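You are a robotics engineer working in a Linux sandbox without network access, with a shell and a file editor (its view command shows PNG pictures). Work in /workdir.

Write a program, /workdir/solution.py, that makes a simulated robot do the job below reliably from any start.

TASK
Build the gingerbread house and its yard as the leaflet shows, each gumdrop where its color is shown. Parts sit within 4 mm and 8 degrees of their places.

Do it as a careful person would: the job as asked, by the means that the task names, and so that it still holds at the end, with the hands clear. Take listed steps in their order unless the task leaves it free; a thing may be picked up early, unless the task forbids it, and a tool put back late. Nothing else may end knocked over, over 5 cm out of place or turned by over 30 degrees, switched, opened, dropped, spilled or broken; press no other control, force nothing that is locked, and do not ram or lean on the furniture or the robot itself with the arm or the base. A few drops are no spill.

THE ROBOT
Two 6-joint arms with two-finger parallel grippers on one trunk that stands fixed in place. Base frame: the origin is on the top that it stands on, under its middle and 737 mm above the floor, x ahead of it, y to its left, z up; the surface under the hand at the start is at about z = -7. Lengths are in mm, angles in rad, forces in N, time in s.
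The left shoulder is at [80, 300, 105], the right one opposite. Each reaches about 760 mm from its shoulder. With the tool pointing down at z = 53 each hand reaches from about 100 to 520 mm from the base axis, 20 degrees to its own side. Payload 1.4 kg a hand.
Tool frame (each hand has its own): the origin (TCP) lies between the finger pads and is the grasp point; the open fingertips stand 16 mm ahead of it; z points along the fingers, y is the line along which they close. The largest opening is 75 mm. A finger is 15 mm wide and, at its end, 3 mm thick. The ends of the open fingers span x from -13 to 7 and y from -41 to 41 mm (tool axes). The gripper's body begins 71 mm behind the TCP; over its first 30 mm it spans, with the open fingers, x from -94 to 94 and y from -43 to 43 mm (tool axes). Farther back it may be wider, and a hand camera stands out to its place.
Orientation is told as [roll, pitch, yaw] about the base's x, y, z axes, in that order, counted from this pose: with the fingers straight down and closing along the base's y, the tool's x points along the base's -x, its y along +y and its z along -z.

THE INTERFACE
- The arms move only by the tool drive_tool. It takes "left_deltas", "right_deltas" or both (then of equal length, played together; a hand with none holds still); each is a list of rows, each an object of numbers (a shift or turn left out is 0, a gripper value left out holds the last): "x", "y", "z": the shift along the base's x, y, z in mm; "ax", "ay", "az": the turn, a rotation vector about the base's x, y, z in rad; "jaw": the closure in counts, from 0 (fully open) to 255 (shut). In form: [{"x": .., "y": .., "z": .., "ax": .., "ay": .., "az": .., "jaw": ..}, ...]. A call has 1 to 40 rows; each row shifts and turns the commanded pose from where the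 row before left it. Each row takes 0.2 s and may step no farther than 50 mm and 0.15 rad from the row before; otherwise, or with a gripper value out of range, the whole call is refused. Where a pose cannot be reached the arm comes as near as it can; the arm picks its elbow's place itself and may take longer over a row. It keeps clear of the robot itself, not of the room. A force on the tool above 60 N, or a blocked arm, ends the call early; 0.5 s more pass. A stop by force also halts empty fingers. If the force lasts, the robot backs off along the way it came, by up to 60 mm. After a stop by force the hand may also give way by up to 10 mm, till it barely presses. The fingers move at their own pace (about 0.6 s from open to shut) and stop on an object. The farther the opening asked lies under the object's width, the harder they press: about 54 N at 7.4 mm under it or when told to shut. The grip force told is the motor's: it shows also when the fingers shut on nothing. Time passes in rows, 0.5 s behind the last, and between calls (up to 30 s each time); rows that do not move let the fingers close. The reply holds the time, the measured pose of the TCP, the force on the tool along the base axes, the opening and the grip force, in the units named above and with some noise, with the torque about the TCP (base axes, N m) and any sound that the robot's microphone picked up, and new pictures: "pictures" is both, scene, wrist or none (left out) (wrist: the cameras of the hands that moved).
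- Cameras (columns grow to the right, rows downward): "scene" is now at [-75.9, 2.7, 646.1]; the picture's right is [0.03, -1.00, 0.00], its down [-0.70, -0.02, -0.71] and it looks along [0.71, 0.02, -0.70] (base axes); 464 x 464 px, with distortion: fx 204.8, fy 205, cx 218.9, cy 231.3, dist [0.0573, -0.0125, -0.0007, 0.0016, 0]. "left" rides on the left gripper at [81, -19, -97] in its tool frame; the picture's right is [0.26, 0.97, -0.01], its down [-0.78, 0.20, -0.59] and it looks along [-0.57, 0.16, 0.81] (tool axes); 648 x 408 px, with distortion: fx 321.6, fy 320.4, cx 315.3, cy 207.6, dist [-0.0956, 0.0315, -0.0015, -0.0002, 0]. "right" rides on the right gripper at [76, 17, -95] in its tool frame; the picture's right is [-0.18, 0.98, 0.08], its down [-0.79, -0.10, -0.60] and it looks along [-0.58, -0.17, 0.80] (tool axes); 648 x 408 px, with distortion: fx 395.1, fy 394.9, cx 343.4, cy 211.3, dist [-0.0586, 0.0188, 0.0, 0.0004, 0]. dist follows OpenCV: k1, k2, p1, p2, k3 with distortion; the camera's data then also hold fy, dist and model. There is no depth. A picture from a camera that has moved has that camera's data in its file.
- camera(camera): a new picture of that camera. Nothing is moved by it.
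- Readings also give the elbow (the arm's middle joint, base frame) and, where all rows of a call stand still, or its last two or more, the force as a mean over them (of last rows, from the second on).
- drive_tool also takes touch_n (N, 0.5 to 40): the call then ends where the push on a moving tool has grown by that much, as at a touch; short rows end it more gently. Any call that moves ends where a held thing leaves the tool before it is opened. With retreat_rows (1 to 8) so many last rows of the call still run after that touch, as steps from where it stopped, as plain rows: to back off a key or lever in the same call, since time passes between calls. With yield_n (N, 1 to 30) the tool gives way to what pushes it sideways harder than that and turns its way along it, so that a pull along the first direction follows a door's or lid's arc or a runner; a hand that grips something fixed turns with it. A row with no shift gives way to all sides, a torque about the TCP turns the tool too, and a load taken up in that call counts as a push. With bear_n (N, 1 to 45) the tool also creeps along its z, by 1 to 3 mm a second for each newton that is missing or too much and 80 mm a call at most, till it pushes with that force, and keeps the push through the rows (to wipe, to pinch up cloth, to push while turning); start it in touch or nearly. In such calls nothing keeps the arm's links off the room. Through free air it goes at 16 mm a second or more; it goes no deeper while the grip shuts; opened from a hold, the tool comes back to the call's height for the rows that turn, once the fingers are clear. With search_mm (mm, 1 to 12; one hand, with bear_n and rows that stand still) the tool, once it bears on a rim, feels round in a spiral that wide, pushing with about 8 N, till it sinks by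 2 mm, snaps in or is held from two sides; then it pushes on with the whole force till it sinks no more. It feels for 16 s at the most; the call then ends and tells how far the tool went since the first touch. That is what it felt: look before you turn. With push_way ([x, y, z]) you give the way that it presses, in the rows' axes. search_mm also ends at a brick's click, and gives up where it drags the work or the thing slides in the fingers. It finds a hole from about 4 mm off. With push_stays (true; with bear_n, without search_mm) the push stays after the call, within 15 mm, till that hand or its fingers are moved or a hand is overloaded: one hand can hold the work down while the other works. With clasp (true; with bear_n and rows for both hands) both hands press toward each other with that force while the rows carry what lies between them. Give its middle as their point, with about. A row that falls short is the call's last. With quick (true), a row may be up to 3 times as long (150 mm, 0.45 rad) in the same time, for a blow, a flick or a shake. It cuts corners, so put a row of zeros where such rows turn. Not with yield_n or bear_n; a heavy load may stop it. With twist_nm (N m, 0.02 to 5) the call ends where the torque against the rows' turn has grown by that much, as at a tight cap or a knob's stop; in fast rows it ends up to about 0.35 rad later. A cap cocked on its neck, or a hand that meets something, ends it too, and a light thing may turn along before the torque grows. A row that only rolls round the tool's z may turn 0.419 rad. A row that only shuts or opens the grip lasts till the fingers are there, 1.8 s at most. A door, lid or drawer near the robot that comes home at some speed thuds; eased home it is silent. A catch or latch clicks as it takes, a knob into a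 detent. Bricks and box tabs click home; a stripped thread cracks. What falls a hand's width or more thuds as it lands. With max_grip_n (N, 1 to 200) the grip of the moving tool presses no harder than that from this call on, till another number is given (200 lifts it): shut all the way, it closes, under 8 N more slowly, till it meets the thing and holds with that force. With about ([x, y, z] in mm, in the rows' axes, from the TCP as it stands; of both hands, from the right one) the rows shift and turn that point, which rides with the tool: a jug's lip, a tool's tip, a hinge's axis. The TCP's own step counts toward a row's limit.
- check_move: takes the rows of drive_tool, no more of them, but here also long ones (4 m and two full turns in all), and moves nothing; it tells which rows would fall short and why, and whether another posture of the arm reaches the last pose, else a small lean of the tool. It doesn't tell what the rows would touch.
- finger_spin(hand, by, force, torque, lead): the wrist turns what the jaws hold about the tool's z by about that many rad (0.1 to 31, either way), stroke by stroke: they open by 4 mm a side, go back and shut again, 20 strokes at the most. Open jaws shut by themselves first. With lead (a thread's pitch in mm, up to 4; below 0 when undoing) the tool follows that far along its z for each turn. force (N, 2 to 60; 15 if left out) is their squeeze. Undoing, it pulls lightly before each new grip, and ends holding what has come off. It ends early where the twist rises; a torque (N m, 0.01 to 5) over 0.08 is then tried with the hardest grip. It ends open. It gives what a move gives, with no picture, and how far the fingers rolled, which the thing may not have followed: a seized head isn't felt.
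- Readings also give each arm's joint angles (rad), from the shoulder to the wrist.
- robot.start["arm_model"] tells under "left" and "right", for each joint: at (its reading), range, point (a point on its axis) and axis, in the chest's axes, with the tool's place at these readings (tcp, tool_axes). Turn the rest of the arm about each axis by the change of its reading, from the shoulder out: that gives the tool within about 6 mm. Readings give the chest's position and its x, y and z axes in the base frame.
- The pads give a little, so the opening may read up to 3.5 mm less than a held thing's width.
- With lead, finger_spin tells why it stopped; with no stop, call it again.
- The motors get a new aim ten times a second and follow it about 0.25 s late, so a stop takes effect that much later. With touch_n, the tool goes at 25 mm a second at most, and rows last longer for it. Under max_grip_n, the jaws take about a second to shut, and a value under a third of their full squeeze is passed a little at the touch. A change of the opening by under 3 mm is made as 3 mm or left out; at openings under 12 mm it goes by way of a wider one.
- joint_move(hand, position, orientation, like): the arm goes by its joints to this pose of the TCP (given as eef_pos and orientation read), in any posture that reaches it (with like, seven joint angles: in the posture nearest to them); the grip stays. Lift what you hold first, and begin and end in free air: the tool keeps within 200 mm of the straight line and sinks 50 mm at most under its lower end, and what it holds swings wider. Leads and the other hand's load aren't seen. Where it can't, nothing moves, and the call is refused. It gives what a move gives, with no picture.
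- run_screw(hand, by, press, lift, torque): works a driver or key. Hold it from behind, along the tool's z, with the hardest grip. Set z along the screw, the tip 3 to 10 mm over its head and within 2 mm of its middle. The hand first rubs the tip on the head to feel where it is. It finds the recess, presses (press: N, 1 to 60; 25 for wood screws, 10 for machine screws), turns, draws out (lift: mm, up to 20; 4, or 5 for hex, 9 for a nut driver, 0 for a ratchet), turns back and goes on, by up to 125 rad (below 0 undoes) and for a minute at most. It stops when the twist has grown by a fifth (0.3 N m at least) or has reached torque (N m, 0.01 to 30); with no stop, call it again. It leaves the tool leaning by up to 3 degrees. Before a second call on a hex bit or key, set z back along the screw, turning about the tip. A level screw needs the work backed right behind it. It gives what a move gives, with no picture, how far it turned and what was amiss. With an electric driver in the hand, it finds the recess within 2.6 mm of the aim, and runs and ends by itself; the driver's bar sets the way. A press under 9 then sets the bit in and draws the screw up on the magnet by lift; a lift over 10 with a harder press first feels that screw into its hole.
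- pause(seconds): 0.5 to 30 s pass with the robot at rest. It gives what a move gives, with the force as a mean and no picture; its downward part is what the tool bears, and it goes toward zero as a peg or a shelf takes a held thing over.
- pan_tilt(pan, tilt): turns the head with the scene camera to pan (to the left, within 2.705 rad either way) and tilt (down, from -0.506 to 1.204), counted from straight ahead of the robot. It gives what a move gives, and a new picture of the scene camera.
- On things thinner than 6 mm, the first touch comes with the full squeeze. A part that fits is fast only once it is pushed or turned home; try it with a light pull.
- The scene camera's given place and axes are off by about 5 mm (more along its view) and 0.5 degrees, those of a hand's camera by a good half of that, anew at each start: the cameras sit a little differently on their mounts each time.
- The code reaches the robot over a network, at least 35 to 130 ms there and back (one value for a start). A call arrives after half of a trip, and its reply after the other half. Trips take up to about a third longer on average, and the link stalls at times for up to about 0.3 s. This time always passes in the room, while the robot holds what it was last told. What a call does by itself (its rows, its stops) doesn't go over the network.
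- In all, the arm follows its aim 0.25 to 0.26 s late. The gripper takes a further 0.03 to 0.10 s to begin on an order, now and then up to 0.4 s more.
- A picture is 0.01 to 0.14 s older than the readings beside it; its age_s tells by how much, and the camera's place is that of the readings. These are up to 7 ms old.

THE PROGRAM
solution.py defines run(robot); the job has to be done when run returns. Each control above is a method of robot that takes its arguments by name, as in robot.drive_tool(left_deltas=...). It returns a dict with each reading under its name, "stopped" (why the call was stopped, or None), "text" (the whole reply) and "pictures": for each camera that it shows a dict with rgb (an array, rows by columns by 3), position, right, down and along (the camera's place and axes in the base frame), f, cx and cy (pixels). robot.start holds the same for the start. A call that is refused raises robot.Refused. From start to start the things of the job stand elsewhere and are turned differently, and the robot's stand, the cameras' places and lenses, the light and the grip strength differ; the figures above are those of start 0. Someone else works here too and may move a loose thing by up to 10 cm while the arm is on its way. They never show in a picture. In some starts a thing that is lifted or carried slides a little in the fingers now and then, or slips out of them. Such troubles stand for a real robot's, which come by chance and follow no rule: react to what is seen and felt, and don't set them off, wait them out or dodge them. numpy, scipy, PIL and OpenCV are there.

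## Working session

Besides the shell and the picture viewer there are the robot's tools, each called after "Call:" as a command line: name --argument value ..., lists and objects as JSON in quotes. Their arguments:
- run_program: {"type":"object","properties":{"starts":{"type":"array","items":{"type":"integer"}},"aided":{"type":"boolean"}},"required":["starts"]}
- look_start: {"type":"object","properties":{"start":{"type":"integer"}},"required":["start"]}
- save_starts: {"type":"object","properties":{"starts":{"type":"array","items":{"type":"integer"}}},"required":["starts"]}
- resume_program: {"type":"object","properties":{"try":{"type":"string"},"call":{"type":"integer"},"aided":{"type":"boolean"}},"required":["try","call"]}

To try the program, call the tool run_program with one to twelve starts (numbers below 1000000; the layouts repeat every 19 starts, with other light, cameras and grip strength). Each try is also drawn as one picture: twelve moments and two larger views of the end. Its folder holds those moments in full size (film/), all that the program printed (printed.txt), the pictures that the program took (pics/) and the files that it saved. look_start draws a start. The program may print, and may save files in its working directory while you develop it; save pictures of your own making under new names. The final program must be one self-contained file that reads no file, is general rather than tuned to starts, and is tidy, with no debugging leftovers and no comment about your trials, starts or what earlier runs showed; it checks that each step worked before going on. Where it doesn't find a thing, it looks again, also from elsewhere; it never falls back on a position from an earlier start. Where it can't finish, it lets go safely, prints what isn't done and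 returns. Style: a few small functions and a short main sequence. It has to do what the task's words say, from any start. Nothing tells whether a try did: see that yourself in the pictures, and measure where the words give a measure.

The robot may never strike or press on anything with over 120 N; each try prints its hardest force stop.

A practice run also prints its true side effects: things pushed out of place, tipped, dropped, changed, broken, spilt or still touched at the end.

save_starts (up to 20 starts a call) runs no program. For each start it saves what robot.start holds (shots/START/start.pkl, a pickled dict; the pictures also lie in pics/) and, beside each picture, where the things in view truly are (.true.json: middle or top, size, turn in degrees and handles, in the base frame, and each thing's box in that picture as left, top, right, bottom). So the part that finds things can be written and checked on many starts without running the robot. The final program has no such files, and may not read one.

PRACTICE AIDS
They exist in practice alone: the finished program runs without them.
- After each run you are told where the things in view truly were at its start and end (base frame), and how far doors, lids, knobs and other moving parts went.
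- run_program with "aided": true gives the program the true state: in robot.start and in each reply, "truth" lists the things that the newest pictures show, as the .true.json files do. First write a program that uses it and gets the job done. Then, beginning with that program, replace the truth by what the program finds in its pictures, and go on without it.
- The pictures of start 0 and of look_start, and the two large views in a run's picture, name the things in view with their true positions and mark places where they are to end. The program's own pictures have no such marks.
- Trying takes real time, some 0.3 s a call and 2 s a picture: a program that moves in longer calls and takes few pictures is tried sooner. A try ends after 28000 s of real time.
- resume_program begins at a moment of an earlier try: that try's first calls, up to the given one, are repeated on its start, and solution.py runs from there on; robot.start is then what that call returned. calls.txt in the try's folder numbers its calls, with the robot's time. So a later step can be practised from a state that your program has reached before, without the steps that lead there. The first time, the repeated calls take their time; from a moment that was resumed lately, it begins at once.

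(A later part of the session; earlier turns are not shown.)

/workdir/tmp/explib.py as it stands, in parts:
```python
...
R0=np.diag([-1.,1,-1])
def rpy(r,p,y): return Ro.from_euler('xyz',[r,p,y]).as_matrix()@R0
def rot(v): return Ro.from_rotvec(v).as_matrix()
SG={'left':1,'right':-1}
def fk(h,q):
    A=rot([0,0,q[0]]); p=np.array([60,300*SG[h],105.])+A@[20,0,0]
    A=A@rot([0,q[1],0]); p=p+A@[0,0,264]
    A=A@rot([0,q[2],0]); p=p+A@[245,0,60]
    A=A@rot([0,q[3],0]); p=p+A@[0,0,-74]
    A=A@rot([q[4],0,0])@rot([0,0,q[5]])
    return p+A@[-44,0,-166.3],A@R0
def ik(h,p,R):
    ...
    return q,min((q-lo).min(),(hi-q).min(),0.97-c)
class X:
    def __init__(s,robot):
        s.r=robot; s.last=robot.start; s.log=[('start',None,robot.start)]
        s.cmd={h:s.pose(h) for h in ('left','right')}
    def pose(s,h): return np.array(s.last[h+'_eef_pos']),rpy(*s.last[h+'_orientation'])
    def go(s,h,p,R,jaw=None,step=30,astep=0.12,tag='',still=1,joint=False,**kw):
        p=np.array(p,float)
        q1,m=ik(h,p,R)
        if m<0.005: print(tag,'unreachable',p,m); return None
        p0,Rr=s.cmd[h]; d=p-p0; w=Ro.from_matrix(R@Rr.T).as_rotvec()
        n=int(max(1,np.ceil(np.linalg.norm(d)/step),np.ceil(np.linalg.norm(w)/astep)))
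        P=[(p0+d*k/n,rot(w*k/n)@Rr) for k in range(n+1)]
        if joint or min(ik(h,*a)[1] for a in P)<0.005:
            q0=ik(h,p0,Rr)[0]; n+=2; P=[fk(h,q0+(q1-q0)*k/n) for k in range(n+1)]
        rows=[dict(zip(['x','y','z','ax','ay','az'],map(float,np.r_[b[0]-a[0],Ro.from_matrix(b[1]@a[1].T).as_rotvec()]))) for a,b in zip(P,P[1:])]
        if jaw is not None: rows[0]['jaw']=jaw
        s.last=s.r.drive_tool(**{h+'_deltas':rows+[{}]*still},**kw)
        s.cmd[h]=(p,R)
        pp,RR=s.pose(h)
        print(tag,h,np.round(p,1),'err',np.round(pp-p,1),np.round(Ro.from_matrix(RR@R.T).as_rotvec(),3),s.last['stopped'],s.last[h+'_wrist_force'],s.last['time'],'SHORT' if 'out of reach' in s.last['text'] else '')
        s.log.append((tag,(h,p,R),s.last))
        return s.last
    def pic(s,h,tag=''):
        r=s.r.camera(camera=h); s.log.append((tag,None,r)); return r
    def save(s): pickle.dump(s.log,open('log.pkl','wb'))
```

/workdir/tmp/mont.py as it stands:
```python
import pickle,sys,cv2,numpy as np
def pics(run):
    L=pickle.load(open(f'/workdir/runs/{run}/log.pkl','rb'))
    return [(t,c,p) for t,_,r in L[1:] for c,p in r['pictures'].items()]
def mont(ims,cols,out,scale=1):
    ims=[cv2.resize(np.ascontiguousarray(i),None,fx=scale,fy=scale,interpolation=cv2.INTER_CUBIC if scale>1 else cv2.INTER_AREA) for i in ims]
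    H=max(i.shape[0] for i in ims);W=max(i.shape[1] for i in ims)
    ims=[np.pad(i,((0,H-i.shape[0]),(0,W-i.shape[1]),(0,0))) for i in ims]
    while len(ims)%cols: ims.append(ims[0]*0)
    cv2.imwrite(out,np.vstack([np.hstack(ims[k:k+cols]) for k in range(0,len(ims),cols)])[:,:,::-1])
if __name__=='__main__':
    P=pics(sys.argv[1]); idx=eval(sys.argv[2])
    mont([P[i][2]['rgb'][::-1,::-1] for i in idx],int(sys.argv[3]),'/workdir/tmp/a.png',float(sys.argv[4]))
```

View /workdir/tmp/a.png

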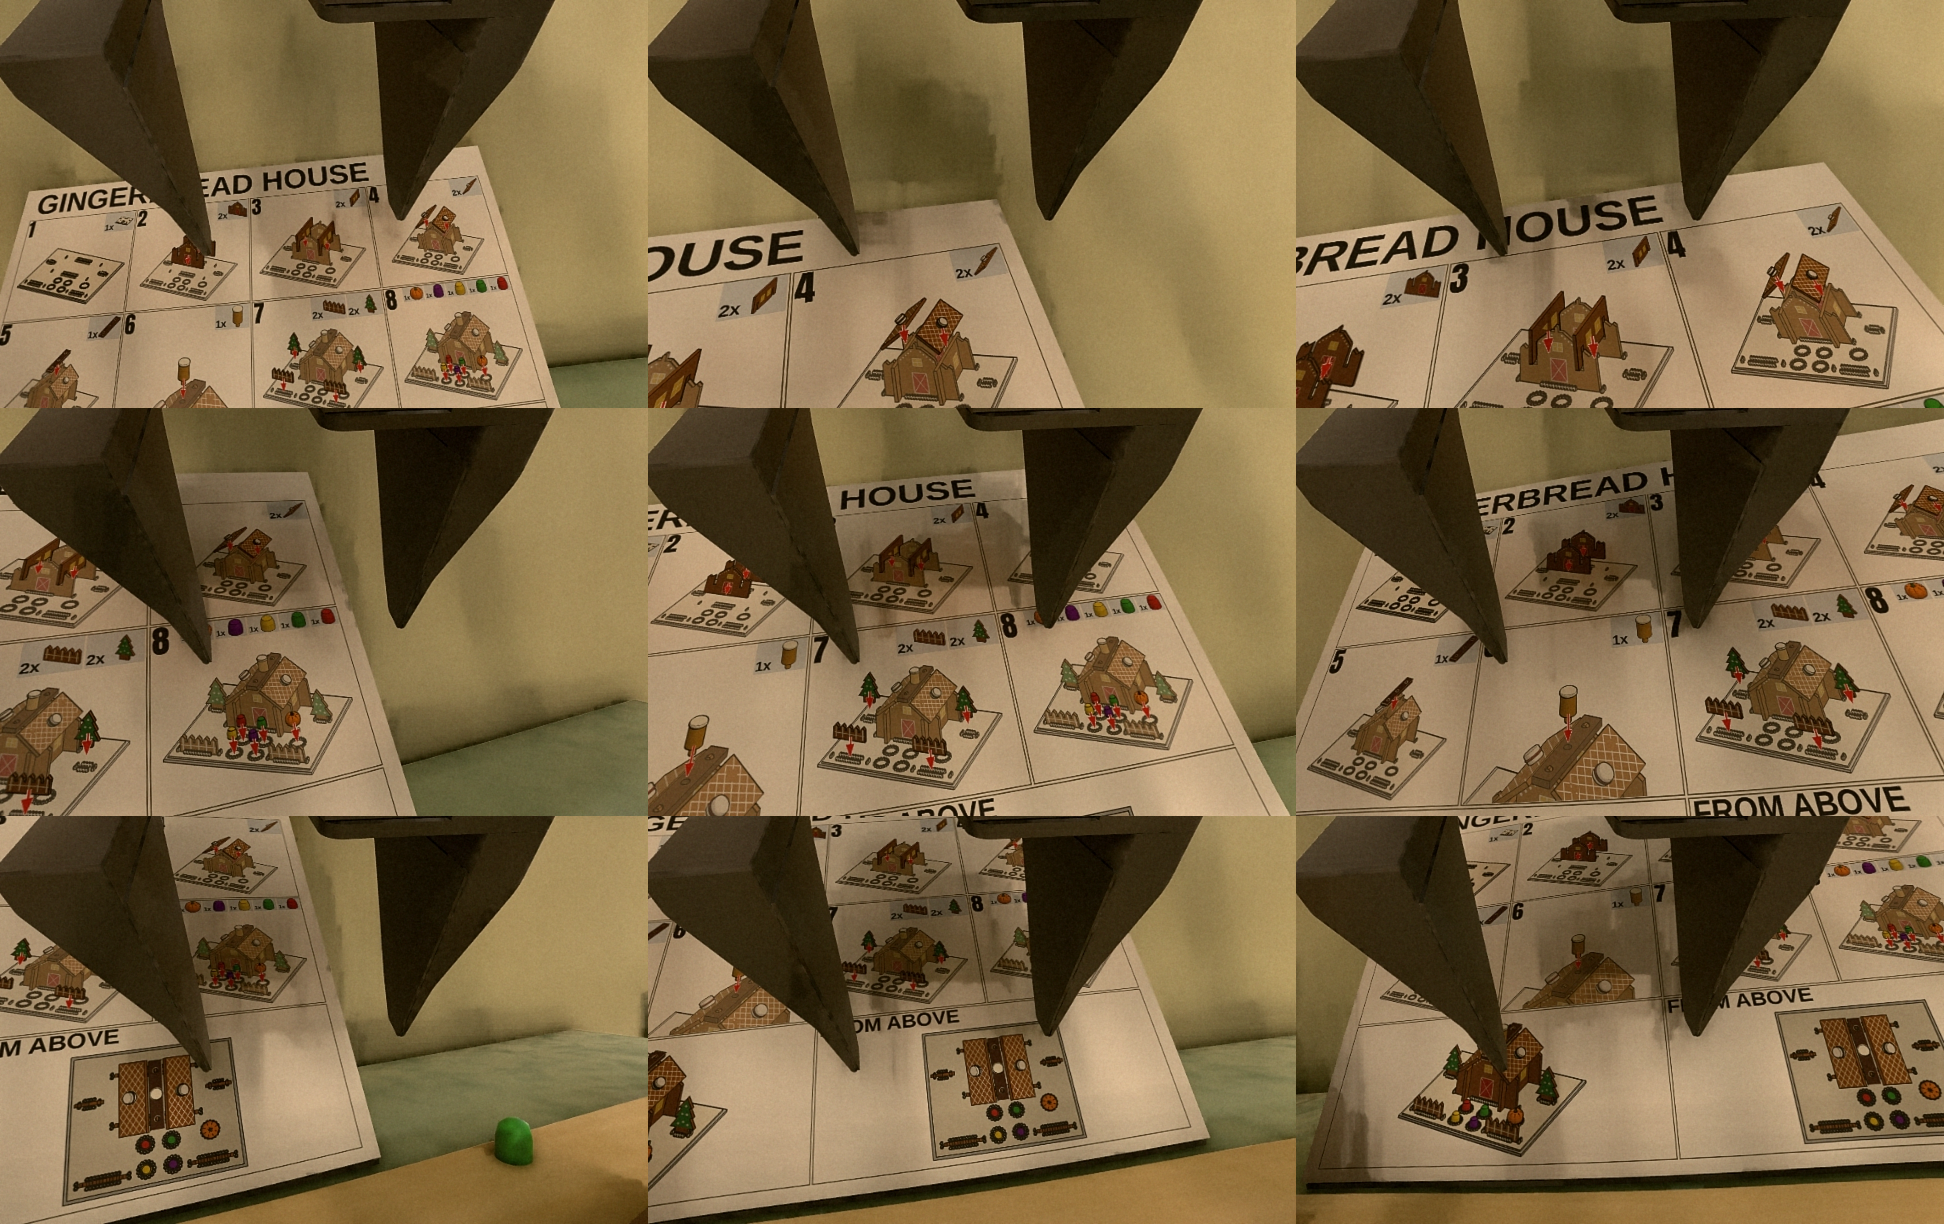

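```bash
cd /workdir; python3 tmp/mont.py 004_start8 "range(10,14)" 2 1.3
```

```text
(no output)
```

View /workdir/tmp/a.png

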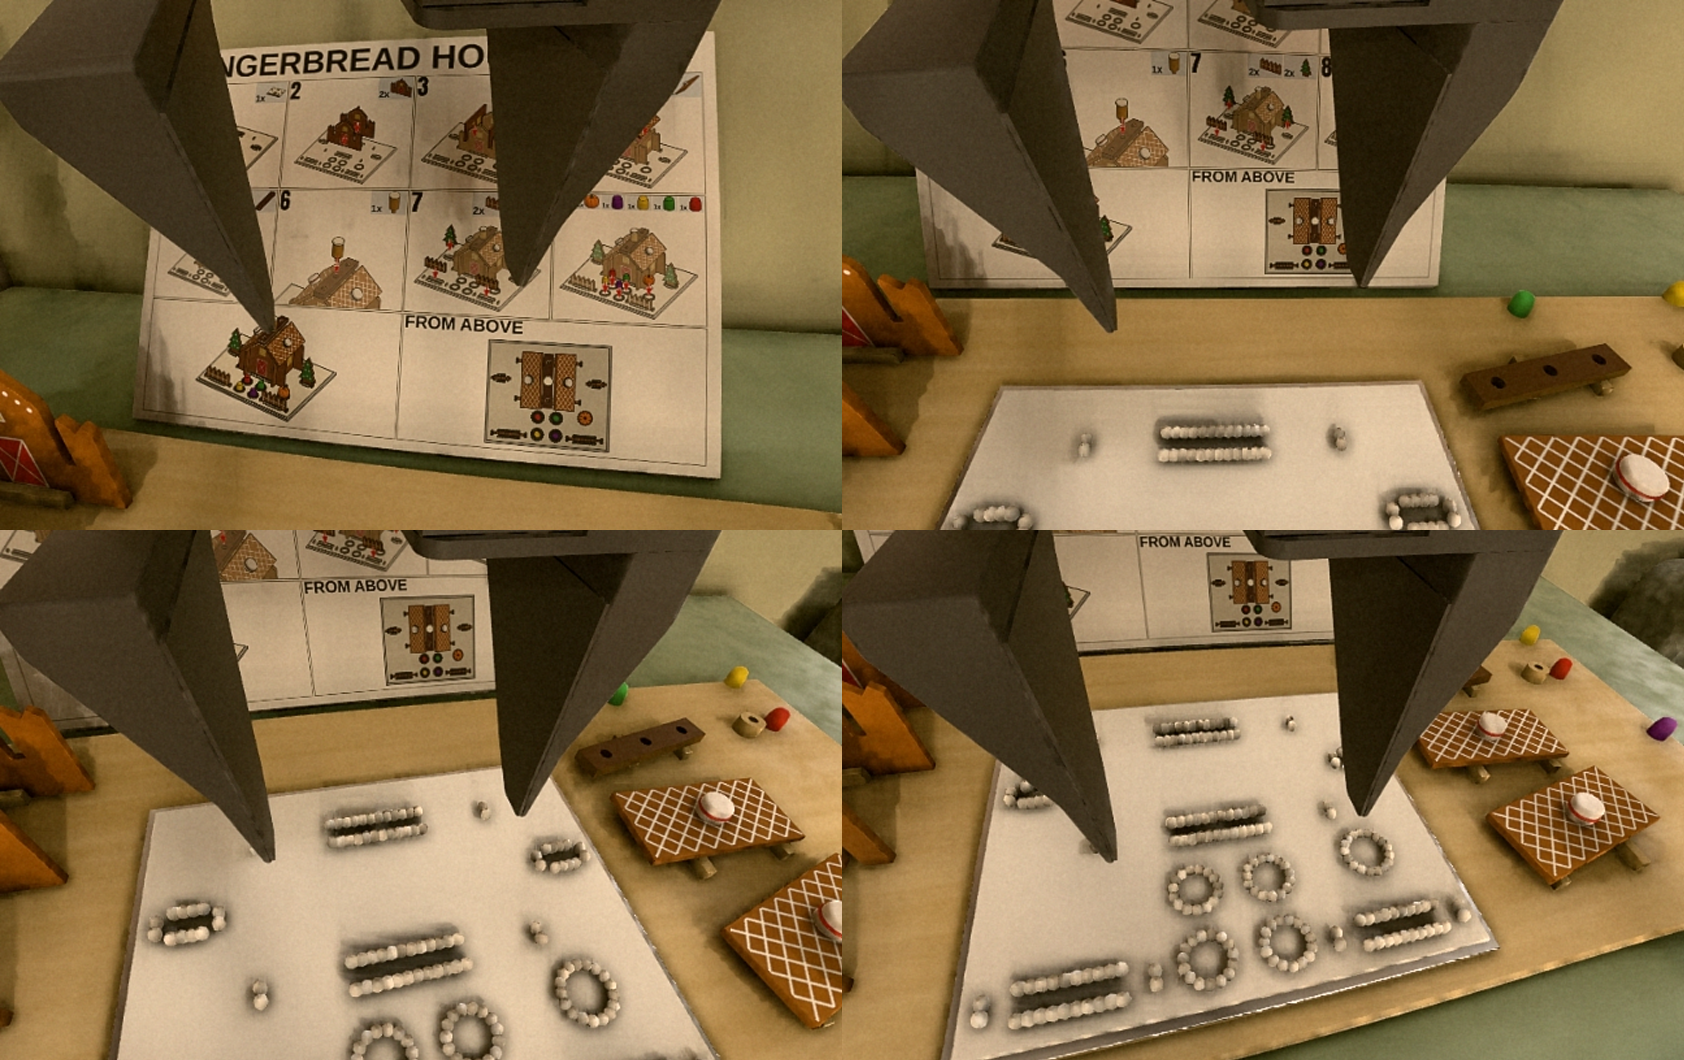

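Call:
save_starts --starts '[19,20,21,22,23,24,25,26,27,28,29,30,31,32,33,34,35,36,37,38]'

```text
shots/19: start.pkl, pics/000_scene.true.json, pics/000_right.true.json, pics/000_left.true.json
shots/20: start.pkl, pics/000_scene.true.json, pics/000_right.true.json, pics/000_left.true.json
shots/21: start.pkl, pics/000_scene.true.json, pics/000_right.true.json, pics/000_left.true.json
shots/22: start.pkl, pics/000_scene.true.json, pics/000_right.true.json, pics/000_left.true.json
shots/23: start.pkl, pics/000_scene.true.json, pics/000_right.true.json, pics/000_left.true.json
shots/24: start.pkl, pics/000_scene.true.json, pics/000_right.true.json, pics/000_left.true.json
shots/25: start.pkl, pics/000_scene.true.json, pics/000_right.true.json, pics/000_left.true.json
shots/26: start.pkl, pics/000_scene.true.json, pics/000_right.true.json, pics/000_left.true.json
shots/27: start.pkl, pics/000_scene.true.json, pics/000_right.true.json, pics/000_left.true.json
shots/28: start.pkl, pics/000_scene.true.json, pics/000_right.true.json, pics/000_left.true.json
shots/29: start.pkl, pics/000_scene.true.json, pics/000_right.true.json, pics/000_left.true.json
shots/30: start.pkl, pics/000_scene.true.json, pics/000_right.true.json, pics/000_left.true.json
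shots/31: start.pkl, pics/000_scene.true.json, pics/000_right.true.json, pics/000_left.true.json
shots/32: start.pkl, pics/000_scene.true.json, pics/000_right.true.json, pics/000_left.true.json
shots/33: start.pkl, pics/000_scene.true.json, pics/000_right.true.json, pics/000_left.true.json
shots/34: start.pkl, pics/000_scene.true.json, pics/000_right.true.json, pics/000_left.true.json
shots/35: start.pkl, pics/000_scene.true.json, pics/000_right.true.json, pics/000_left.true.json
shots/36: start.pkl, pics/000_scene.true.json, pics/000_right.true.json, pics/000_left.true.json
shots/37: start.pkl, pics/000_scene.true.json, pics/000_right.true.json, pics/000_left.true.json
shots/38: start.pkl, pics/000_scene.true.json, pics/000_right.true.json, pics/000_left.true.json
```

```bash
cd /workdir; cat > tmp/tab.py <<'E'
import json,pickle,numpy as np,sys
def things(s):
    T={}
    for c in ['scene','left','right']:
        for t in json.load(open(f'/workdir/shots/{s}/pics/000_{c}.true.json'))['things']:
            T[(t['name'],tuple(t['centre']))]=t
    return [T[k] for k in sorted(T)]
if __name__=='__main__':
  for s in map(int,sys.argv[1:]):
    print('==',s,'; '.join(f"{t['name'].replace('gingerbread ','')} {[int(a) for a in t['centre']]} {int(t['size'][0])} y{int(t['yaw'])}"+(f" t{t['tilt']}" if t['tilt'] else '') for t in things(s)))
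E
python3 tmp/tab.py 0 19 38 1 20 3 22; python3 - <<'E'
import sys; sys.path.insert(0,'/workdir/tmp')
from tab import *
for s in range(39):
    T=things(s)
    print(s,[ (t['name'][:14],t['centre'],t['yaw'],t['tilt']) for t in T if t['tilt']>1 or 'cake' in t['name']], [t['yaw'] for t in T if 'gable' in t['name']])
E
```

```text
== 0 chocolate ridge [425, -184, 16] 111 y79; fence [472, 393, 18] 61 y87; fence [532, 385, 18] 61 y75; gable [415, 282, 55] 122 y89; gable [485, 268, 55] 122 y80; roof [254, -152, 21] 115 y83; roof [330, -168, 21] 115 y-104; tree [348, 405, 37] 41 y93; tree [385, 405, 37] 41 y83; wall [293, 291, 34] 111 y81; wall [352, 299, 34] 111 y92; green gumdrop [357, -304, 12] 16 y151; purple gumdrop [383, -176, 12] 16 y52; red gumdrop [501, -281, 1] 16 y-177; wafer chimney [287, -250, 24] 19 y-72; yellow gumdrop [287, -362, 0] 16 y-25 t92
== 19 chocolate ridge [425, -184, 16] 111 y79; fence [472, 393, 18] 61 y87; fence [532, 385, 18] 61 y75; gable [415, 282, 55] 122 y89; gable [485, 268, 55] 122 y80; roof [254, -152, 21] 115 y83; roof [330, -168, 21] 115 y-104; tree [348, 405, 37] 41 y93; tree [385, 405, 37] 41 y83; wall [293, 291, 34] 111 y81; wall [352, 299, 34] 111 y92; green gumdrop [357, -304, 12] 16 y151; marzipan pumpkin [358, -374, 5] 27 y104; purple gumdrop [383, -176, 12] 16 y52; red gumdrop [501, -281, 1] 16 y-177; wafer chimney [287, -250, 24] 19 y-72
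== 38 chocolate ridge [425, -184, 16] 111 y79; fence [472, 393, 18] 61 y87; fence [532, 385, 18] 61 y75; gable [415, 282, 55] 122 y89; gable [485, 268, 55] 122 y80; roof [254, -152, 21] 115 y83; roof [330, -168, 21] 115 y-104; tree [348, 405, 37] 41 y93; tree [385, 405, 37] 41 y83; wall [293, 291, 34] 111 y81; wall [352, 299, 34] 111 y92; green gumdrop [357, -304, 12] 16 y151; purple gumdrop [383, -176, 12] 16 y52; red gumdrop [501, -281, 1] 16 y-177; wafer chimney [287, -250, 24] 19 y-72; yellow gumdrop [287, -360, 0] 16 y-25 t92
== 1 chocolate ridge [400, -203, 16] 119 y-129; fence [365, 402, 19] 66 y87; fence [434, 382, 19] 66 y89; gable [362, 262, 58] 131 y89; gable [411, 241, 58] 131 y84; roof [222, -194, 21] 123 y82; roof [301, -223, 21] 123 y89; wall [203, 265, 36] 119 y86; wall [293, 264, 36] 119 y89; green gumdrop [462, -337, 12] 17 y150; iced cake board [283, 25, 11] 269 y-91; marzipan pumpkin [403, -407, 16] 29 y63; pastry work board [318, 24, 3] 876 y-91; purple gumdrop [276, -380, 12] 17 y-44; wafer chimney [463, -243, 24] 21 y-76; yellow gumdrop [153, -206, 12] 17 y3
== 20 chocolate ridge [400, -203, 16] 119 y-129; fence [365, 402, 19] 66 y87; fence [434, 382, 19] 66 y89; gable [362, 262, 58] 131 y89; gable [411, 241, 58] 131 y84; roof [222, -194, 21] 123 y82; roof [301, -223, 21] 123 y89; wall [203, 265, 36] 119 y86; wall [293, 264, 36] 119 y89; green gumdrop [462, -337, 12] 17 y150; iced cake board [283, 25, 11] 269 y-91; marzipan pumpkin [403, -407, 16] 29 y63; pastry work board [318, 24, 3] 876 y-91; purple gumdrop [276, -380, 12] 17 y-44; wafer chimney [463, -243, 24] 21 y-76; yellow gumdrop [153, -206, 12] 17 y3
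== 3 chocolate ridge [383, -327, 17] 119 y74; fence [407, 273, 20] 65 y86; fence [451, 272, 20] 65 y97; gable [369, 129, 59] 131 y74; gable [464, 121, 59] 131 y85; roof [219, -345, 22] 123 y84; roof [297, -351, 22] 123 y86; tree [250, 285, 39] 44 y99; tree [314, 253, 39] 44 y97; wall [257, 138, 36] 119 y85; wall [326, 132, 36] 119 y85; iced cake board [301, -104, 12] 268 y-95; pastry work board [336, -107, 4] 873 y-95; purple gumdrop [420, -482, 13] 17 y-32; red gumdrop [158, -461, 13] 17 y-49; wafer chimney [161, -491, 25] 21 y3
== 22 chocolate ridge [383, -327, 17] 119 y74; fence [407, 273, 20] 65 y86; fence [451, 272, 20] 65 y97; gable [369, 129, 59] 131 y74; gable [464, 121, 59] 131 y85; roof [219, -345, 22] 123 y84; roof [297, -351, 22] 123 y86; tree [250, 285, 39] 44 y99; tree [314, 253, 39] 44 y97; wall [257, 138, 36] 119 y85; wall [326, 132, 36] 119 y85; iced cake board [301, -104, 12] 268 y-95; pastry work board [336, -107, 4] 873 y-95; purple gumdrop [420, -482, 13] 17 y-32; red gumdrop [158, -461, 13] 17 y-49; wafer chimney [161, -491, 25] 21 y3
0 [('yellow gumdrop', [287.0, -362.0, 0.0], -25.0, 92)] [89.0, 80.0]
1 [('iced cake boar', [283.0, 25.0, 11.0], -91.0, 0)] [89.0, 84.0]
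2 [('iced cake boar', [328.0, -10.0, 14.0], -87.0, 0)] [94.0, 98.0]
3 [('iced cake boar', [301.0, -104.0, 12.0], -95.0, 0)] [74.0, 85.0]
4 [] [84.0, 84.0]
5 [('iced cake boar', [352.0, -28.0, 18.0], -87.0, 0)] [93.0, 96.0]
6 [('marzipan pumpk', [164.0, -459.0, 5.0], 145.0, 12), ('red gumdrop', [487.0, -395.0, -1.0], -90.0, 92)] [90.0, 96.0]
7 [] [85.0, 95.0]
8 [('iced cake boar', [286.0, -1.0, 15.0], -89.0, 0)] [91.0, 91.0]
9 [('green gumdrop', [193.0, -86.0, 3.0], -100.0, 92)] [84.0, 84.0]
10 [('yellow gumdrop', [144.0, -199.0, 2.0], -83.0, 92)] [90.0, 92.0]
11 [] [79.0, 85.0]
12 [('iced cake boar', [265.0, 18.0, 17.0], -94.0, 0)] [86.0, 86.0]
13 [] [87.0, 105.0]
14 [] [83.0, 84.0]
15 [] [92.0, 86.0]
16 [] [96.0, 114.0]
17 [] [-90.0, -90.0]
18 [('iced cake boar', [343.0, -38.0, 10.0], -86.0, 0)] [94.0, 91.0]
19 [] [89.0, 80.0]
20 [('iced cake boar', [283.0, 25.0, 11.0], -91.0, 0)] [89.0, 84.0]
21 [('iced cake boar', [328.0, -10.0, 14.0], -87.0, 0)] [94.0, 98.0]
22 [('iced cake boar', [301.0, -104.0, 12.0], -95.0, 0)] [74.0, 85.0]
23 [] [84.0, 84.0]
24 [('iced cake boar', [352.0, -28.0, 18.0], -87.0, 0)] [93.0, 96.0]
25 [('marzipan pumpk', [163.0, -459.0, 5.0], 144.0, 10), ('red gumdrop', [522.0, -398.0, -1.0], -99.0, 92)] [90.0, 96.0]
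26 [] [85.0, 95.0]
27 [('iced cake boar', [286.0, -1.0, 15.0], -89.0, 0)] [91.0, 91.0]
28 [('green gumdrop', [193.0, -86.0, 3.0], -101.0, 92)] [84.0, 84.0]
29 [('yellow gumdrop', [145.0, -199.0, 2.0], -82.0, 92)] [90.0, 92.0]
30 [] [79.0, 85.0]
31 [] [86.0, 86.0]
32 [] [87.0, 105.0]
33 [] [83.0, 84.0]
34 [] [92.0, 86.0]
35 [] [96.0, 114.0]
36 [] [-90.0, -90.0]
37 [('iced cake boar', [343.0, -38.0, 10.0], -86.0, 0)] [94.0, 91.0]
38 [('yellow gumdrop', [287.0, -360.0, 0.0], -25.0, 92)] [89.0, 80.0]
```

```bash
cd /workdir; cat > tmp/cam.py <<'E'
import numpy as np,cv2,pickle
from scipy.spatial.transform import Rotation as Ro
class Cam:
    def __init__(s,p):
        s.rgb=p['rgb']; s.C=np.array(p['position'],float)
        u,_,v=np.linalg.svd(np.array([p['right'],p['down'],p['along']],float)); s.R=u@v
        s.K=np.array([[p['f'],0,p['cx']],[0,p.get('fy',p['f']),p['cy']],[0,0,1.]]); s.D=np.array(p['dist'],float)
    def proj(s,P):
        Q=(np.asarray(P,float)-s.C)@s.R.T
        x,y=Q[...,0]/Q[...,2],Q[...,1]/Q[...,2]; r=x*x+y*y; k1,k2,p1,p2,k3=s.D
        g=1+k1*r+k2*r*r
        uv=np.stack([(x*g+2*p1*x*y+p2*(r+2*x*x))*s.K[0,0]+s.K[0,2],(y*g+p1*(r+2*y*y)+2*p2*x*y)*s.K[1,1]+s.K[1,2]],-1)
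        uv[(Q[...,2]<1)|(r>4)]=-1e4
        return uv
    def ray(s,uv):
        n=cv2.undistortPoints(np.asarray(uv,float).reshape(-1,1,2),s.K,s.D).reshape(-1,2)
        return np.c_[n,np.ones(len(n))]@s.R
    def onz(s,uv,z):
        d=s.ray(uv); return s.C+d*((z-s.C[2])/d[:,2:])
    def plane(s,O,U,V,w,h):
        j,i=np.meshgrid(np.arange(w),np.arange(h))
        uv=s.proj(np.array(O,float)+j[...,None]*np.array(U,float)+i[...,None]*np.array(V,float)).astype(np.float32)
        return cv2.remap(s.rgb,uv[...,0],uv[...,1],cv2.INTER_CUBIC)
E
python3 - <<'E'
import sys; sys.path.insert(0,'/workdir/tmp')
from cam import *; from mont import mont
ims=[]
for s in range(19,37):
    d=pickle.load(open(f'/workdir/shots/{s}/start.pkl','rb')); c=Cam(d['pictures']['scene'])
    print(s,c.C,end=' ')
    ims.append(c.plane([620,560,15],[0,-2,0],[-2,0,0],560,280))
mont(ims,3,'/workdir/tmp/a.png')
E
```

```text
19 [-93.8   3.9 623.4] 20 [-89.    6.  628.4] 21 [-76.   -3.6 645.9] 22 [-86.3 -17.8 633.8] 23 [-9.700e+01 -2.000e-01  6.205e+02] 24 [-72.7  -4.9 652.4] 25 [-85.7  -8.4 632.5] 26 [-87.4  -3.5 630. ] 27 [-97.5  -3.7 620.1] 28 [-92.5   1.1 624.5] 29 [-89.7   1.9 627.4] 30 [-88.6   5.2 628.7] 31 [-89.8   3.8 627.5] 32 [-80.8  -8.5 638.9] 33 [-85.8  -5.6 631.9] 34 [-89.2  -1.3 627.9] 35 [-76.3   1.4 645.5] 36 [-80.   -7.8 640.1] 
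```

View /workdir/tmp/a.png

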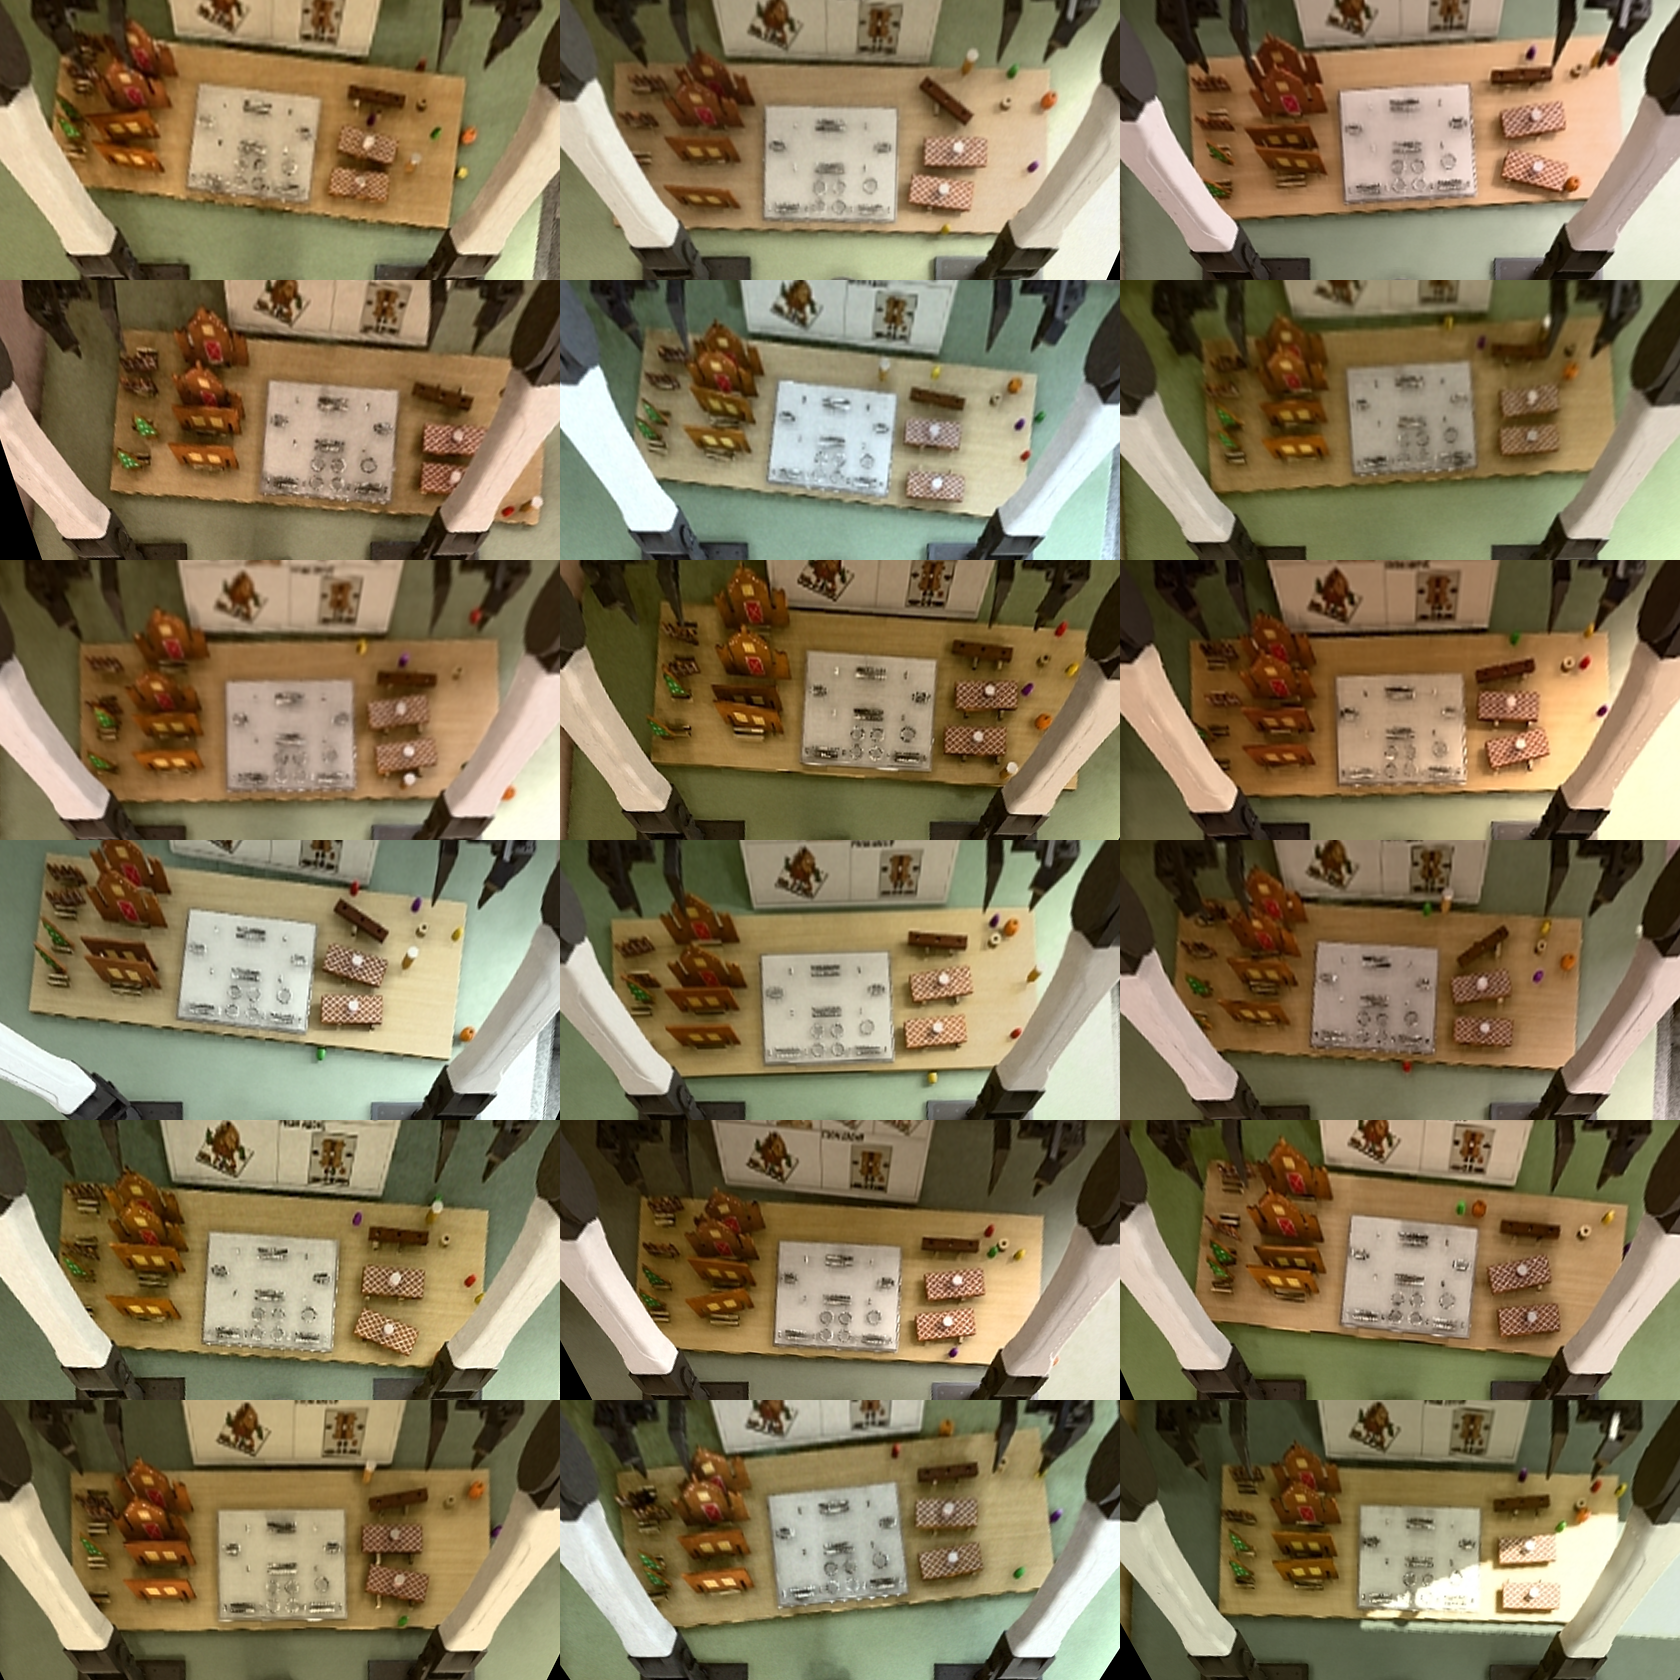

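```bash
cd /workdir; cat > tmp/findcake.py <<'E'
def find_cake(cam):
    f=np.log(cv2.GaussianBlur(cam.rgb.astype(np.float32),(0,0),0.8)+8); f=f[...,2]-f[...,0]
    best=None
    for yaw in np.radians(np.arange(-16,16.1,1)):
        c,s=np.cos(yaw),np.sin(yaw); U=np.array([c,s,0])*2; V=np.array([-s,c,0])*2
        O=np.array([320,0,13])-150*U-180*V
        j,i=np.meshgrid(np.arange(361),np.arange(301))
        uv=cam.proj(O+i[...,None]*U+j[...,None]*V).astype(np.float32)
        top=cv2.remap(f,uv[...,0],uv[...,1],cv2.INTER_LINEAR)
        gx=np.clip(np.roll(top,-2,0)-np.roll(top,2,0),-.3,.3); gy=np.clip(np.roll(top,-2,1)-np.roll(top,2,1),-.3,.3)
        gx=cv2.blur(gx,(121,1)); gy=cv2.blur(gy,(1,101))
        for a,b in ((53,62),(54,63),(55,64),(55,65),(56,66),(57,67),(58,68)):
            S=np.roll(gx,a,0)-np.roll(gx,-a,0)+np.roll(gy,b,1)-np.roll(gy,-b,1)
            k=np.unravel_index(S.argmax(),S.shape)
            if best is None or S[k]>best[0]: best=(S[k],O+k[0]*U+k[1]*V,yaw,b*4)
    return best
E
python3 - <<'E'
import sys; sys.path.insert(0,'/workdir/tmp')
from cam import *; from tab import things
exec(open('/workdir/tmp/findcake.py').read())
for s in range(39):
    d=pickle.load(open(f'/workdir/shots/{s}/start.pkl','rb')); b=find_cake(Cam(d['pictures']['scene']))
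    print(s,round(b[0],2),b[1].round()[:2],round(np.degrees(b[2])),b[3],[(t['centre'],t['yaw']+90,t['size'][0]) for t in things(s) if 'cake' in t['name']])
E
cat tmp/explib.py tmp/cam.py tmp/findcake.py > solution.py; cat >> solution.py <<'E'
def mount(r,h):
    R=rpy(*r[h+'_orientation']); c=Cam(r['pictures'][h])
    return R.T@(c.C-r[h+'_eef_pos']),c.R@R
def run(robot):
    x=X(robot); rng=np.random.default_rng(1)
    _,C,yaw,_=find_cake(Cam(robot.start['pictures']['scene']))
    for h in SG: x.go(h,[397,297*SG[h],200],rpy(0,-0.45,0))
    for h in SG:
        mp,mR=mount(robot.start,h); n=0
        while n<30:
            az=-SG[h]*0.85
            R=rot([0,0,az])@rot([0,rng.uniform(-0.8,0.1),0])@rot([rng.uniform(-0.7,0.7),0,0])@rot([0,0,rng.uniform(-1.9,1.9)])@R0
            d=R@mR.T@np.array([0,-0.15,1]); d/=np.linalg.norm(d)
            if d[2]>-0.6: continue
            cp=C+np.r_[rng.uniform(-40,40,2),0]-d*rng.uniform(170,330); p=cp-R@mp
            if p[2]<70 or cp[2]<150 or ik(h,p,R)[1]<0.03: continue
            if p[2]<150 and (abs(p[1]-C[1])>80 or p[0]>C[0]+120): continue
            if p[0]>C[0]+170: continue
            pc,Rc=x.cmd[h]
            q0,q1=ik(h,pc,Rc)[0],ik(h,p,R)[0]
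            if n==0 and p[2]<150: continue
            if min(fk(h,q0+(q1-q0)*t)[0][2] for t in np.linspace(0,1,9))<min(pc[2],p[2])-10: continue
            x.go(h,p,R,joint=True,pictures='wrist',still=2,tag='cake'); n+=1
        x.go(h,[C[0],C[1]+50*SG[h],210],rot([0,0,-SG[h]*.7])@rpy(0,-0.6,0),joint=True)
        x.go(h,[397,297*SG[h],200],rpy(0,-0.45,0),joint=True)
    x.save()
E
sed -i "s/^        print(tag,h,np.round(p,1),'err'/        if s.last['stopped'] or 'out of reach' in s.last['text'] or s.verbose: print(tag,h,np.round(p,1),'err'/; s/^class X:/class X:\n    verbose=False/" solution.py tmp/explib.py
```

```text
0 1.18 [339.  60.] -7 248 []
1 1.01 [285.  25.] -2 268 [([283.0, 25.0, 11.0], -1.0, 269.0)]
2 0.97 [311. -13.] 3 264 [([328.0, -10.0, 14.0], 3.0, 267.0)]
3 1.18 [ 287. -107.] -5 264 [([301.0, -104.0, 12.0], -5.0, 268.0)]
4 0.97 [308.  19.] -6 248 []
5 1.12 [350. -30.] 3 252 [([352.0, -28.0, 18.0], 3.0, 252.0)]
6 0.98 [280. -25.] 1 260 []
7 0.93 [324. -58.] -4 268 []
8 1.05 [294.  -0.] 1 264 [([286.0, -1.0, 15.0], 1.0, 263.0)]
9 1.04 [351.  65.] -6 256 []
10 1.07 [287.  19.] 2 268 []
11 1.16 [318.  48.] -5 252 []
12 0.97 [267.  21.] -3 252 [([265.0, 18.0, 17.0], -4.0, 257.0)]
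13 1.11 [286.   5.] -2 252 []
14 0.96 [310. -21.] -5 264 []
15 1.09 [290. -17.] 1 260 []
16 1.14 [338.  -0.] 6 268 []
17 1.17 [323. -44.] -1 252 []
18 1.03 [338. -33.] 4 256 [([343.0, -38.0, 10.0], 4.0, 258.0)]
19 0.99 [337.  52.] -7 248 []
20 0.82 [294.  18.] -1 268 [([283.0, 25.0, 11.0], -1.0, 269.0)]
21 0.95 [337. -13.] 3 268 [([328.0, -10.0, 14.0], 3.0, 267.0)]
22 1.1 [299. -99.] -4 268 [([301.0, -104.0, 12.0], -5.0, 268.0)]
23 0.73 [308.  15.] -6 248 []
24 1.1 [346. -22.] 4 252 [([352.0, -28.0, 18.0], 3.0, 252.0)]
25 1.07 [272. -20.] 0 264 []
26 1.2 [319. -58.] -3 268 []
27 1.09 [284.  -1.] 1 260 [([286.0, -1.0, 15.0], 1.0, 263.0)]
28 0.87 [360.  66.] -7 264 []
29 0.98 [287.  27.] 2 264 []
30 1.19 [307.  51.] -3 248 []
31 1.15 [279.  19.] -4 264 []
32 1.18 [270.   5.] -3 248 []
33 1.14 [310. -19.] -6 264 []
34 1.14 [292.  -4.] 0 256 []
35 1.09 [332.   5.] 6 264 []
36 0.92 [299. -52.] -1 268 []
37 0.91 [346. -32.] 4 260 [([343.0, -38.0, 10.0], 4.0, 258.0)]
38 1.14 [344.  49.] -7 252 []
```

Call:
run_program --starts '[21,8,36]'

```text
start 21: the program ran to its end; ended at 221 s after 66 calls; force stops 0; side effects: none; picture: runs/006_start21/film.png
truly, at the start (base frame, mm): gingerbread gable middle [391.0, 214.0, 61.0], turned 94.0 degrees; gingerbread wall middle [276.0, 208.0, 39.0], turned 84.0 degrees; gingerbread fence middle [360.0, 370.0, 22.0], turned 87.0 degrees; gingerbread tree middle [222.0, 358.0, 41.0], turned 97.0 degrees; gingerbread roof middle [268.0, -263.0, 24.0], turned 76.0 degrees; gingerbread gable middle [444.0, 224.0, 61.0], turned 98.0 degrees; gingerbread wall middle [320.0, 227.0, 39.0], turned 93.0 degrees; gingerbread fence middle [438.0, 376.0, 22.0], turned 93.0 degrees; gingerbread tree middle [291.0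, 350.0, 41.0], turned 75.0 degrees; gingerbread roof middle [367.0, -259.0, 24.0], turned 99.0 degrees; chocolate ridge middle [454.0, -236.0, 19.0], turned -87.0 degrees; red gumdrop middle [493.0, -420.0, 15.0], turned 36.0 degrees; purple gumdrop middle [504.0, -258.0, 15.0], turned 19.0 degrees; marzipan pumpkin middle [242.0, -338.0, 19.0], turned 169.0 degrees; iced cake board middle [328.0, -10.0, 14.0], turned -87.0 degrees; pastry work board middle [363.0, -8.0, 6.0], turned -87.0 degrees
truly, at the end (base frame, mm): gingerbread gable middle [391.0, 214.0, 61.0], turned 94.0 degrees; gingerbread wall middle [276.0, 208.0, 39.0], turned 84.0 degrees; gingerbread fence middle [360.0, 370.0, 22.0], turned 87.0 degrees; gingerbread tree middle [222.0, 358.0, 41.0], turned 97.0 degrees; gingerbread roof middle [268.0, -263.0, 24.0], turned 76.0 degrees; gingerbread gable middle [444.0, 224.0, 61.0], turned 98.0 degrees; gingerbread wall middle [320.0, 227.0, 39.0], turned 93.0 degrees; gingerbread fence middle [438.0, 376.0, 22.0], turned 93.0 degrees; gingerbread tree middle [291.0, 350.0, 41.0], turned 75.0 degrees; gingerbread roof middle [367.0, -259.0, 24.0], turned 99.0 degrees; chocolate ridge middle [454.0, -236.0, 19.0], turned -87.0 degrees; wafer chimney middle [481.0, -382.0, 27.0], turned -117.0 degrees; red gumdrop middle [493.0, -420.0, 15.0], turned 36.0 degrees; green gumdrop middle [238.0, -435.0, 15.0], turned 120.0 degrees; yellow gumdrop middle [225.0, -393.0, 15.0], turned 87.0 degrees; purple gumdrop middle [504.0, -258.0, 15.0], turned 19.0 degrees

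start 8: the program ran to its end; ended at 230 s after 66 calls; force stops 0; side effects: none; picture: runs/006_start8/film.png
truly, at the start (base frame, mm): gingerbread gable middle [356.0, 233.0, 61.0], turned 91.0 degrees; gingerbread wall middle [220.0, 232.0, 39.0], turned 91.0 degrees; gingerbread fence middle [341.0, 352.0, 23.0], turned 94.0 degrees; gingerbread roof middle [241.0, -235.0, 25.0], turned 103.0 degrees; gingerbread gable middle [424.0, 234.0, 61.0], turned 91.0 degrees; gingerbread wall middle [288.0, 233.0, 39.0], turned -90.0 degrees; gingerbread fence middle [437.0, 360.0, 23.0], turned 89.0 degrees; gingerbread tree middle [268.0, 390.0, 42.0], turned 86.0 degrees; gingerbread roof middle [325.0, -217.0, 25.0], turned 88.0 degrees; chocolate ridge middle [395.0, -211.0, 20.0], turned 101.0 degrees; red gumdrop middle [414.0, -374.0, 16.0], turned -27.0 degrees; yellow gumdrop middle [478.0, -385.0, 16.0], turned 123.0 degrees; purple gumdrop middle [318.0, -410.0, 16.0], turned -164.0 degrees; pastry work board middle [320.0, 0.0, 8.0], turned -89.0 degrees; gingerbread house leaflet middle [593.0, 27.0, 127.0], turned -89.0 degrees; iced cake board middle [286.0, -1.0, 15.0], turned -89.0 degrees
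truly, at the end (base frame, mm): gingerbread gable middle [356.0, 233.0, 61.0], turned 91.0 degrees; gingerbread wall middle [220.0, 232.0, 39.0], turned 91.0 degrees; gingerbread fence middle [341.0, 352.0, 23.0], turned 94.0 degrees; gingerbread tree middle [198.0, 375.0, 42.0], turned 81.0 degrees; gingerbread roof middle [241.0, -235.0, 25.0], turned 103.0 degrees; gingerbread gable middle [424.0, 234.0, 61.0], turned 91.0 degrees; gingerbread wall middle [288.0, 233.0, 39.0], turned -90.0 degrees; gingerbread fence middle [437.0, 360.0, 23.0], turned 89.0 degrees; gingerbread tree middle [268.0, 390.0, 42.0], turned 86.0 degrees; gingerbread roof middle [325.0, -217.0, 25.0], turned 88.0 degrees; chocolate ridge middle [395.0, -211.0, 20.0], turned 101.0 degrees; wafer chimney middle [250.0, -441.0, 16.0], turned -74.0 degrees; red gumdrop middle [414.0, -374.0, 16.0], turned -27.0 degrees; green gumdrop middle [466.0, -234.0, 16.0], turned -44.0 degrees; yellow gumdrop middle [478.0, -385.0, 16.0], turned 123.0 degrees; purple gumdrop middle [318.0, -410.0, 16.0], turned -164.0 degrees

start 36: the program ran to its end; ended at 238 s after 66 calls; force stops 0; side effects: none; picture: runs/006_start36/film.png
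truly, at the start (base frame, mm): gingerbread gable middle [390.0, 181.0, 55.0], turned -90.0 degrees; gingerbread wall middle [274.0, 180.0, 34.0], turned -87.0 degrees; gingerbread fence middle [392.0, 323.0, 18.0], turned -91.0 degrees; gingerbread tree middle [275.0, 311.0, 37.0], turned 94.0 degrees; gingerbread roof middle [236.0, -267.0, 21.0], turned 90.0 degrees; gingerbread gable middle [455.0, 180.0, 55.0], turned -90.0 degrees; gingerbread wall middle [325.0, 182.0, 34.0], turned 89.0 degrees; gingerbread fence middle [476.0, 307.0, 18.0], turned 93.0 degrees; gingerbread tree middle [327.0, 313.0, 37.0], turned 89.0 degrees; gingerbread roof middle [330.0, -258.0, 21.0], turned -87.0 degrees; chocolate ridge middle [424.0, -247.0, 16.0], turned 96.0 degrees; red gumdrop middle [464.0, -402.0, 12.0], turned -99.0 degrees; green gumdrop middle [380.0, -329.0, 12.0], turned 63.0 degrees; yellow gumdrop middle [457.0, -452.0, 12.0], turned -92.0 degrees; purple gumdrop middle [485.0, -252.0, 12.0], turned 65.0 degrees; marzipan pumpkin middle [403.0, -374.0, 16.0], turned -23.0 degrees
truly, at the end (base frame, mm): gingerbread gable middle [390.0, 181.0, 55.0], turned -90.0 degrees; gingerbread wall middle [274.0, 180.0, 34.0], turned -87.0 degrees; gingerbread fence middle [392.0, 323.0, 18.0], turned -91.0 degrees; gingerbread tree middle [275.0, 311.0, 37.0], turned 94.0 degrees; gingerbread roof middle [236.0, -267.0, 21.0], turned 90.0 degrees; gingerbread gable middle [455.0, 180.0, 55.0], turned -90.0 degrees; gingerbread wall middle [325.0, 182.0, 34.0], turned 89.0 degrees; gingerbread fence middle [476.0, 307.0, 18.0], turned 93.0 degrees; gingerbread tree middle [327.0, 313.0, 37.0], turned 89.0 degrees; gingerbread roof middle [330.0, -258.0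, 21.0], turned -87.0 degrees; chocolate ridge middle [424.0, -247.0, 16.0], turned 96.0 degrees; wafer chimney middle [169.0, -361.0, 12.0], turned -48.0 degrees; red gumdrop middle [464.0, -402.0, 12.0], turned -99.0 degrees; green gumdrop middle [380.0, -329.0, 12.0], turned 63.0 degrees; yellow gumdrop middle [457.0, -452.0, 12.0], turned -92.0 degrees; purple gumdrop middle [485.0, -252.0, 12.0], turned 65.0 degrees
```

```bash
cd /workdir; python3 - <<'E'
import sys; sys.path.insert(0,'/workdir/tmp')
from cam import *; from mont import *
ims=[]
for run,C,yaw,sz,idx in (('006_start21',[328,-10,16],3,(227,267),[1,5,9,33,40,50]),('006_start36',[312,-47,13],-1,(212,250),[2,8,35])):
    P=pics(run)
    c,s=np.cos(np.radians(yaw)),np.sin(np.radians(yaw))
    Q=np.array([[a*sz[0]/2*c-b*sz[1]/2*s,a*sz[0]/2*s+b*sz[1]/2*c,0] for a,b in ((1,1),(1,-1),(-1,-1),(-1,1),(1,1))])+C
    L=np.vstack([np.linspace(a,b,30) for a,b in zip(Q,Q[1:])])
    for i in idx:
        cam=Cam(P[i][2]); im=cam.rgb.copy()
        for u in cam.proj(L): cv2.circle(im,tuple(map(int,u)),1,(0,0,255),-1)
        ims.append(im)
mont(ims,3,'/workdir/tmp/a.png')
E
```

```text
(no output)
```

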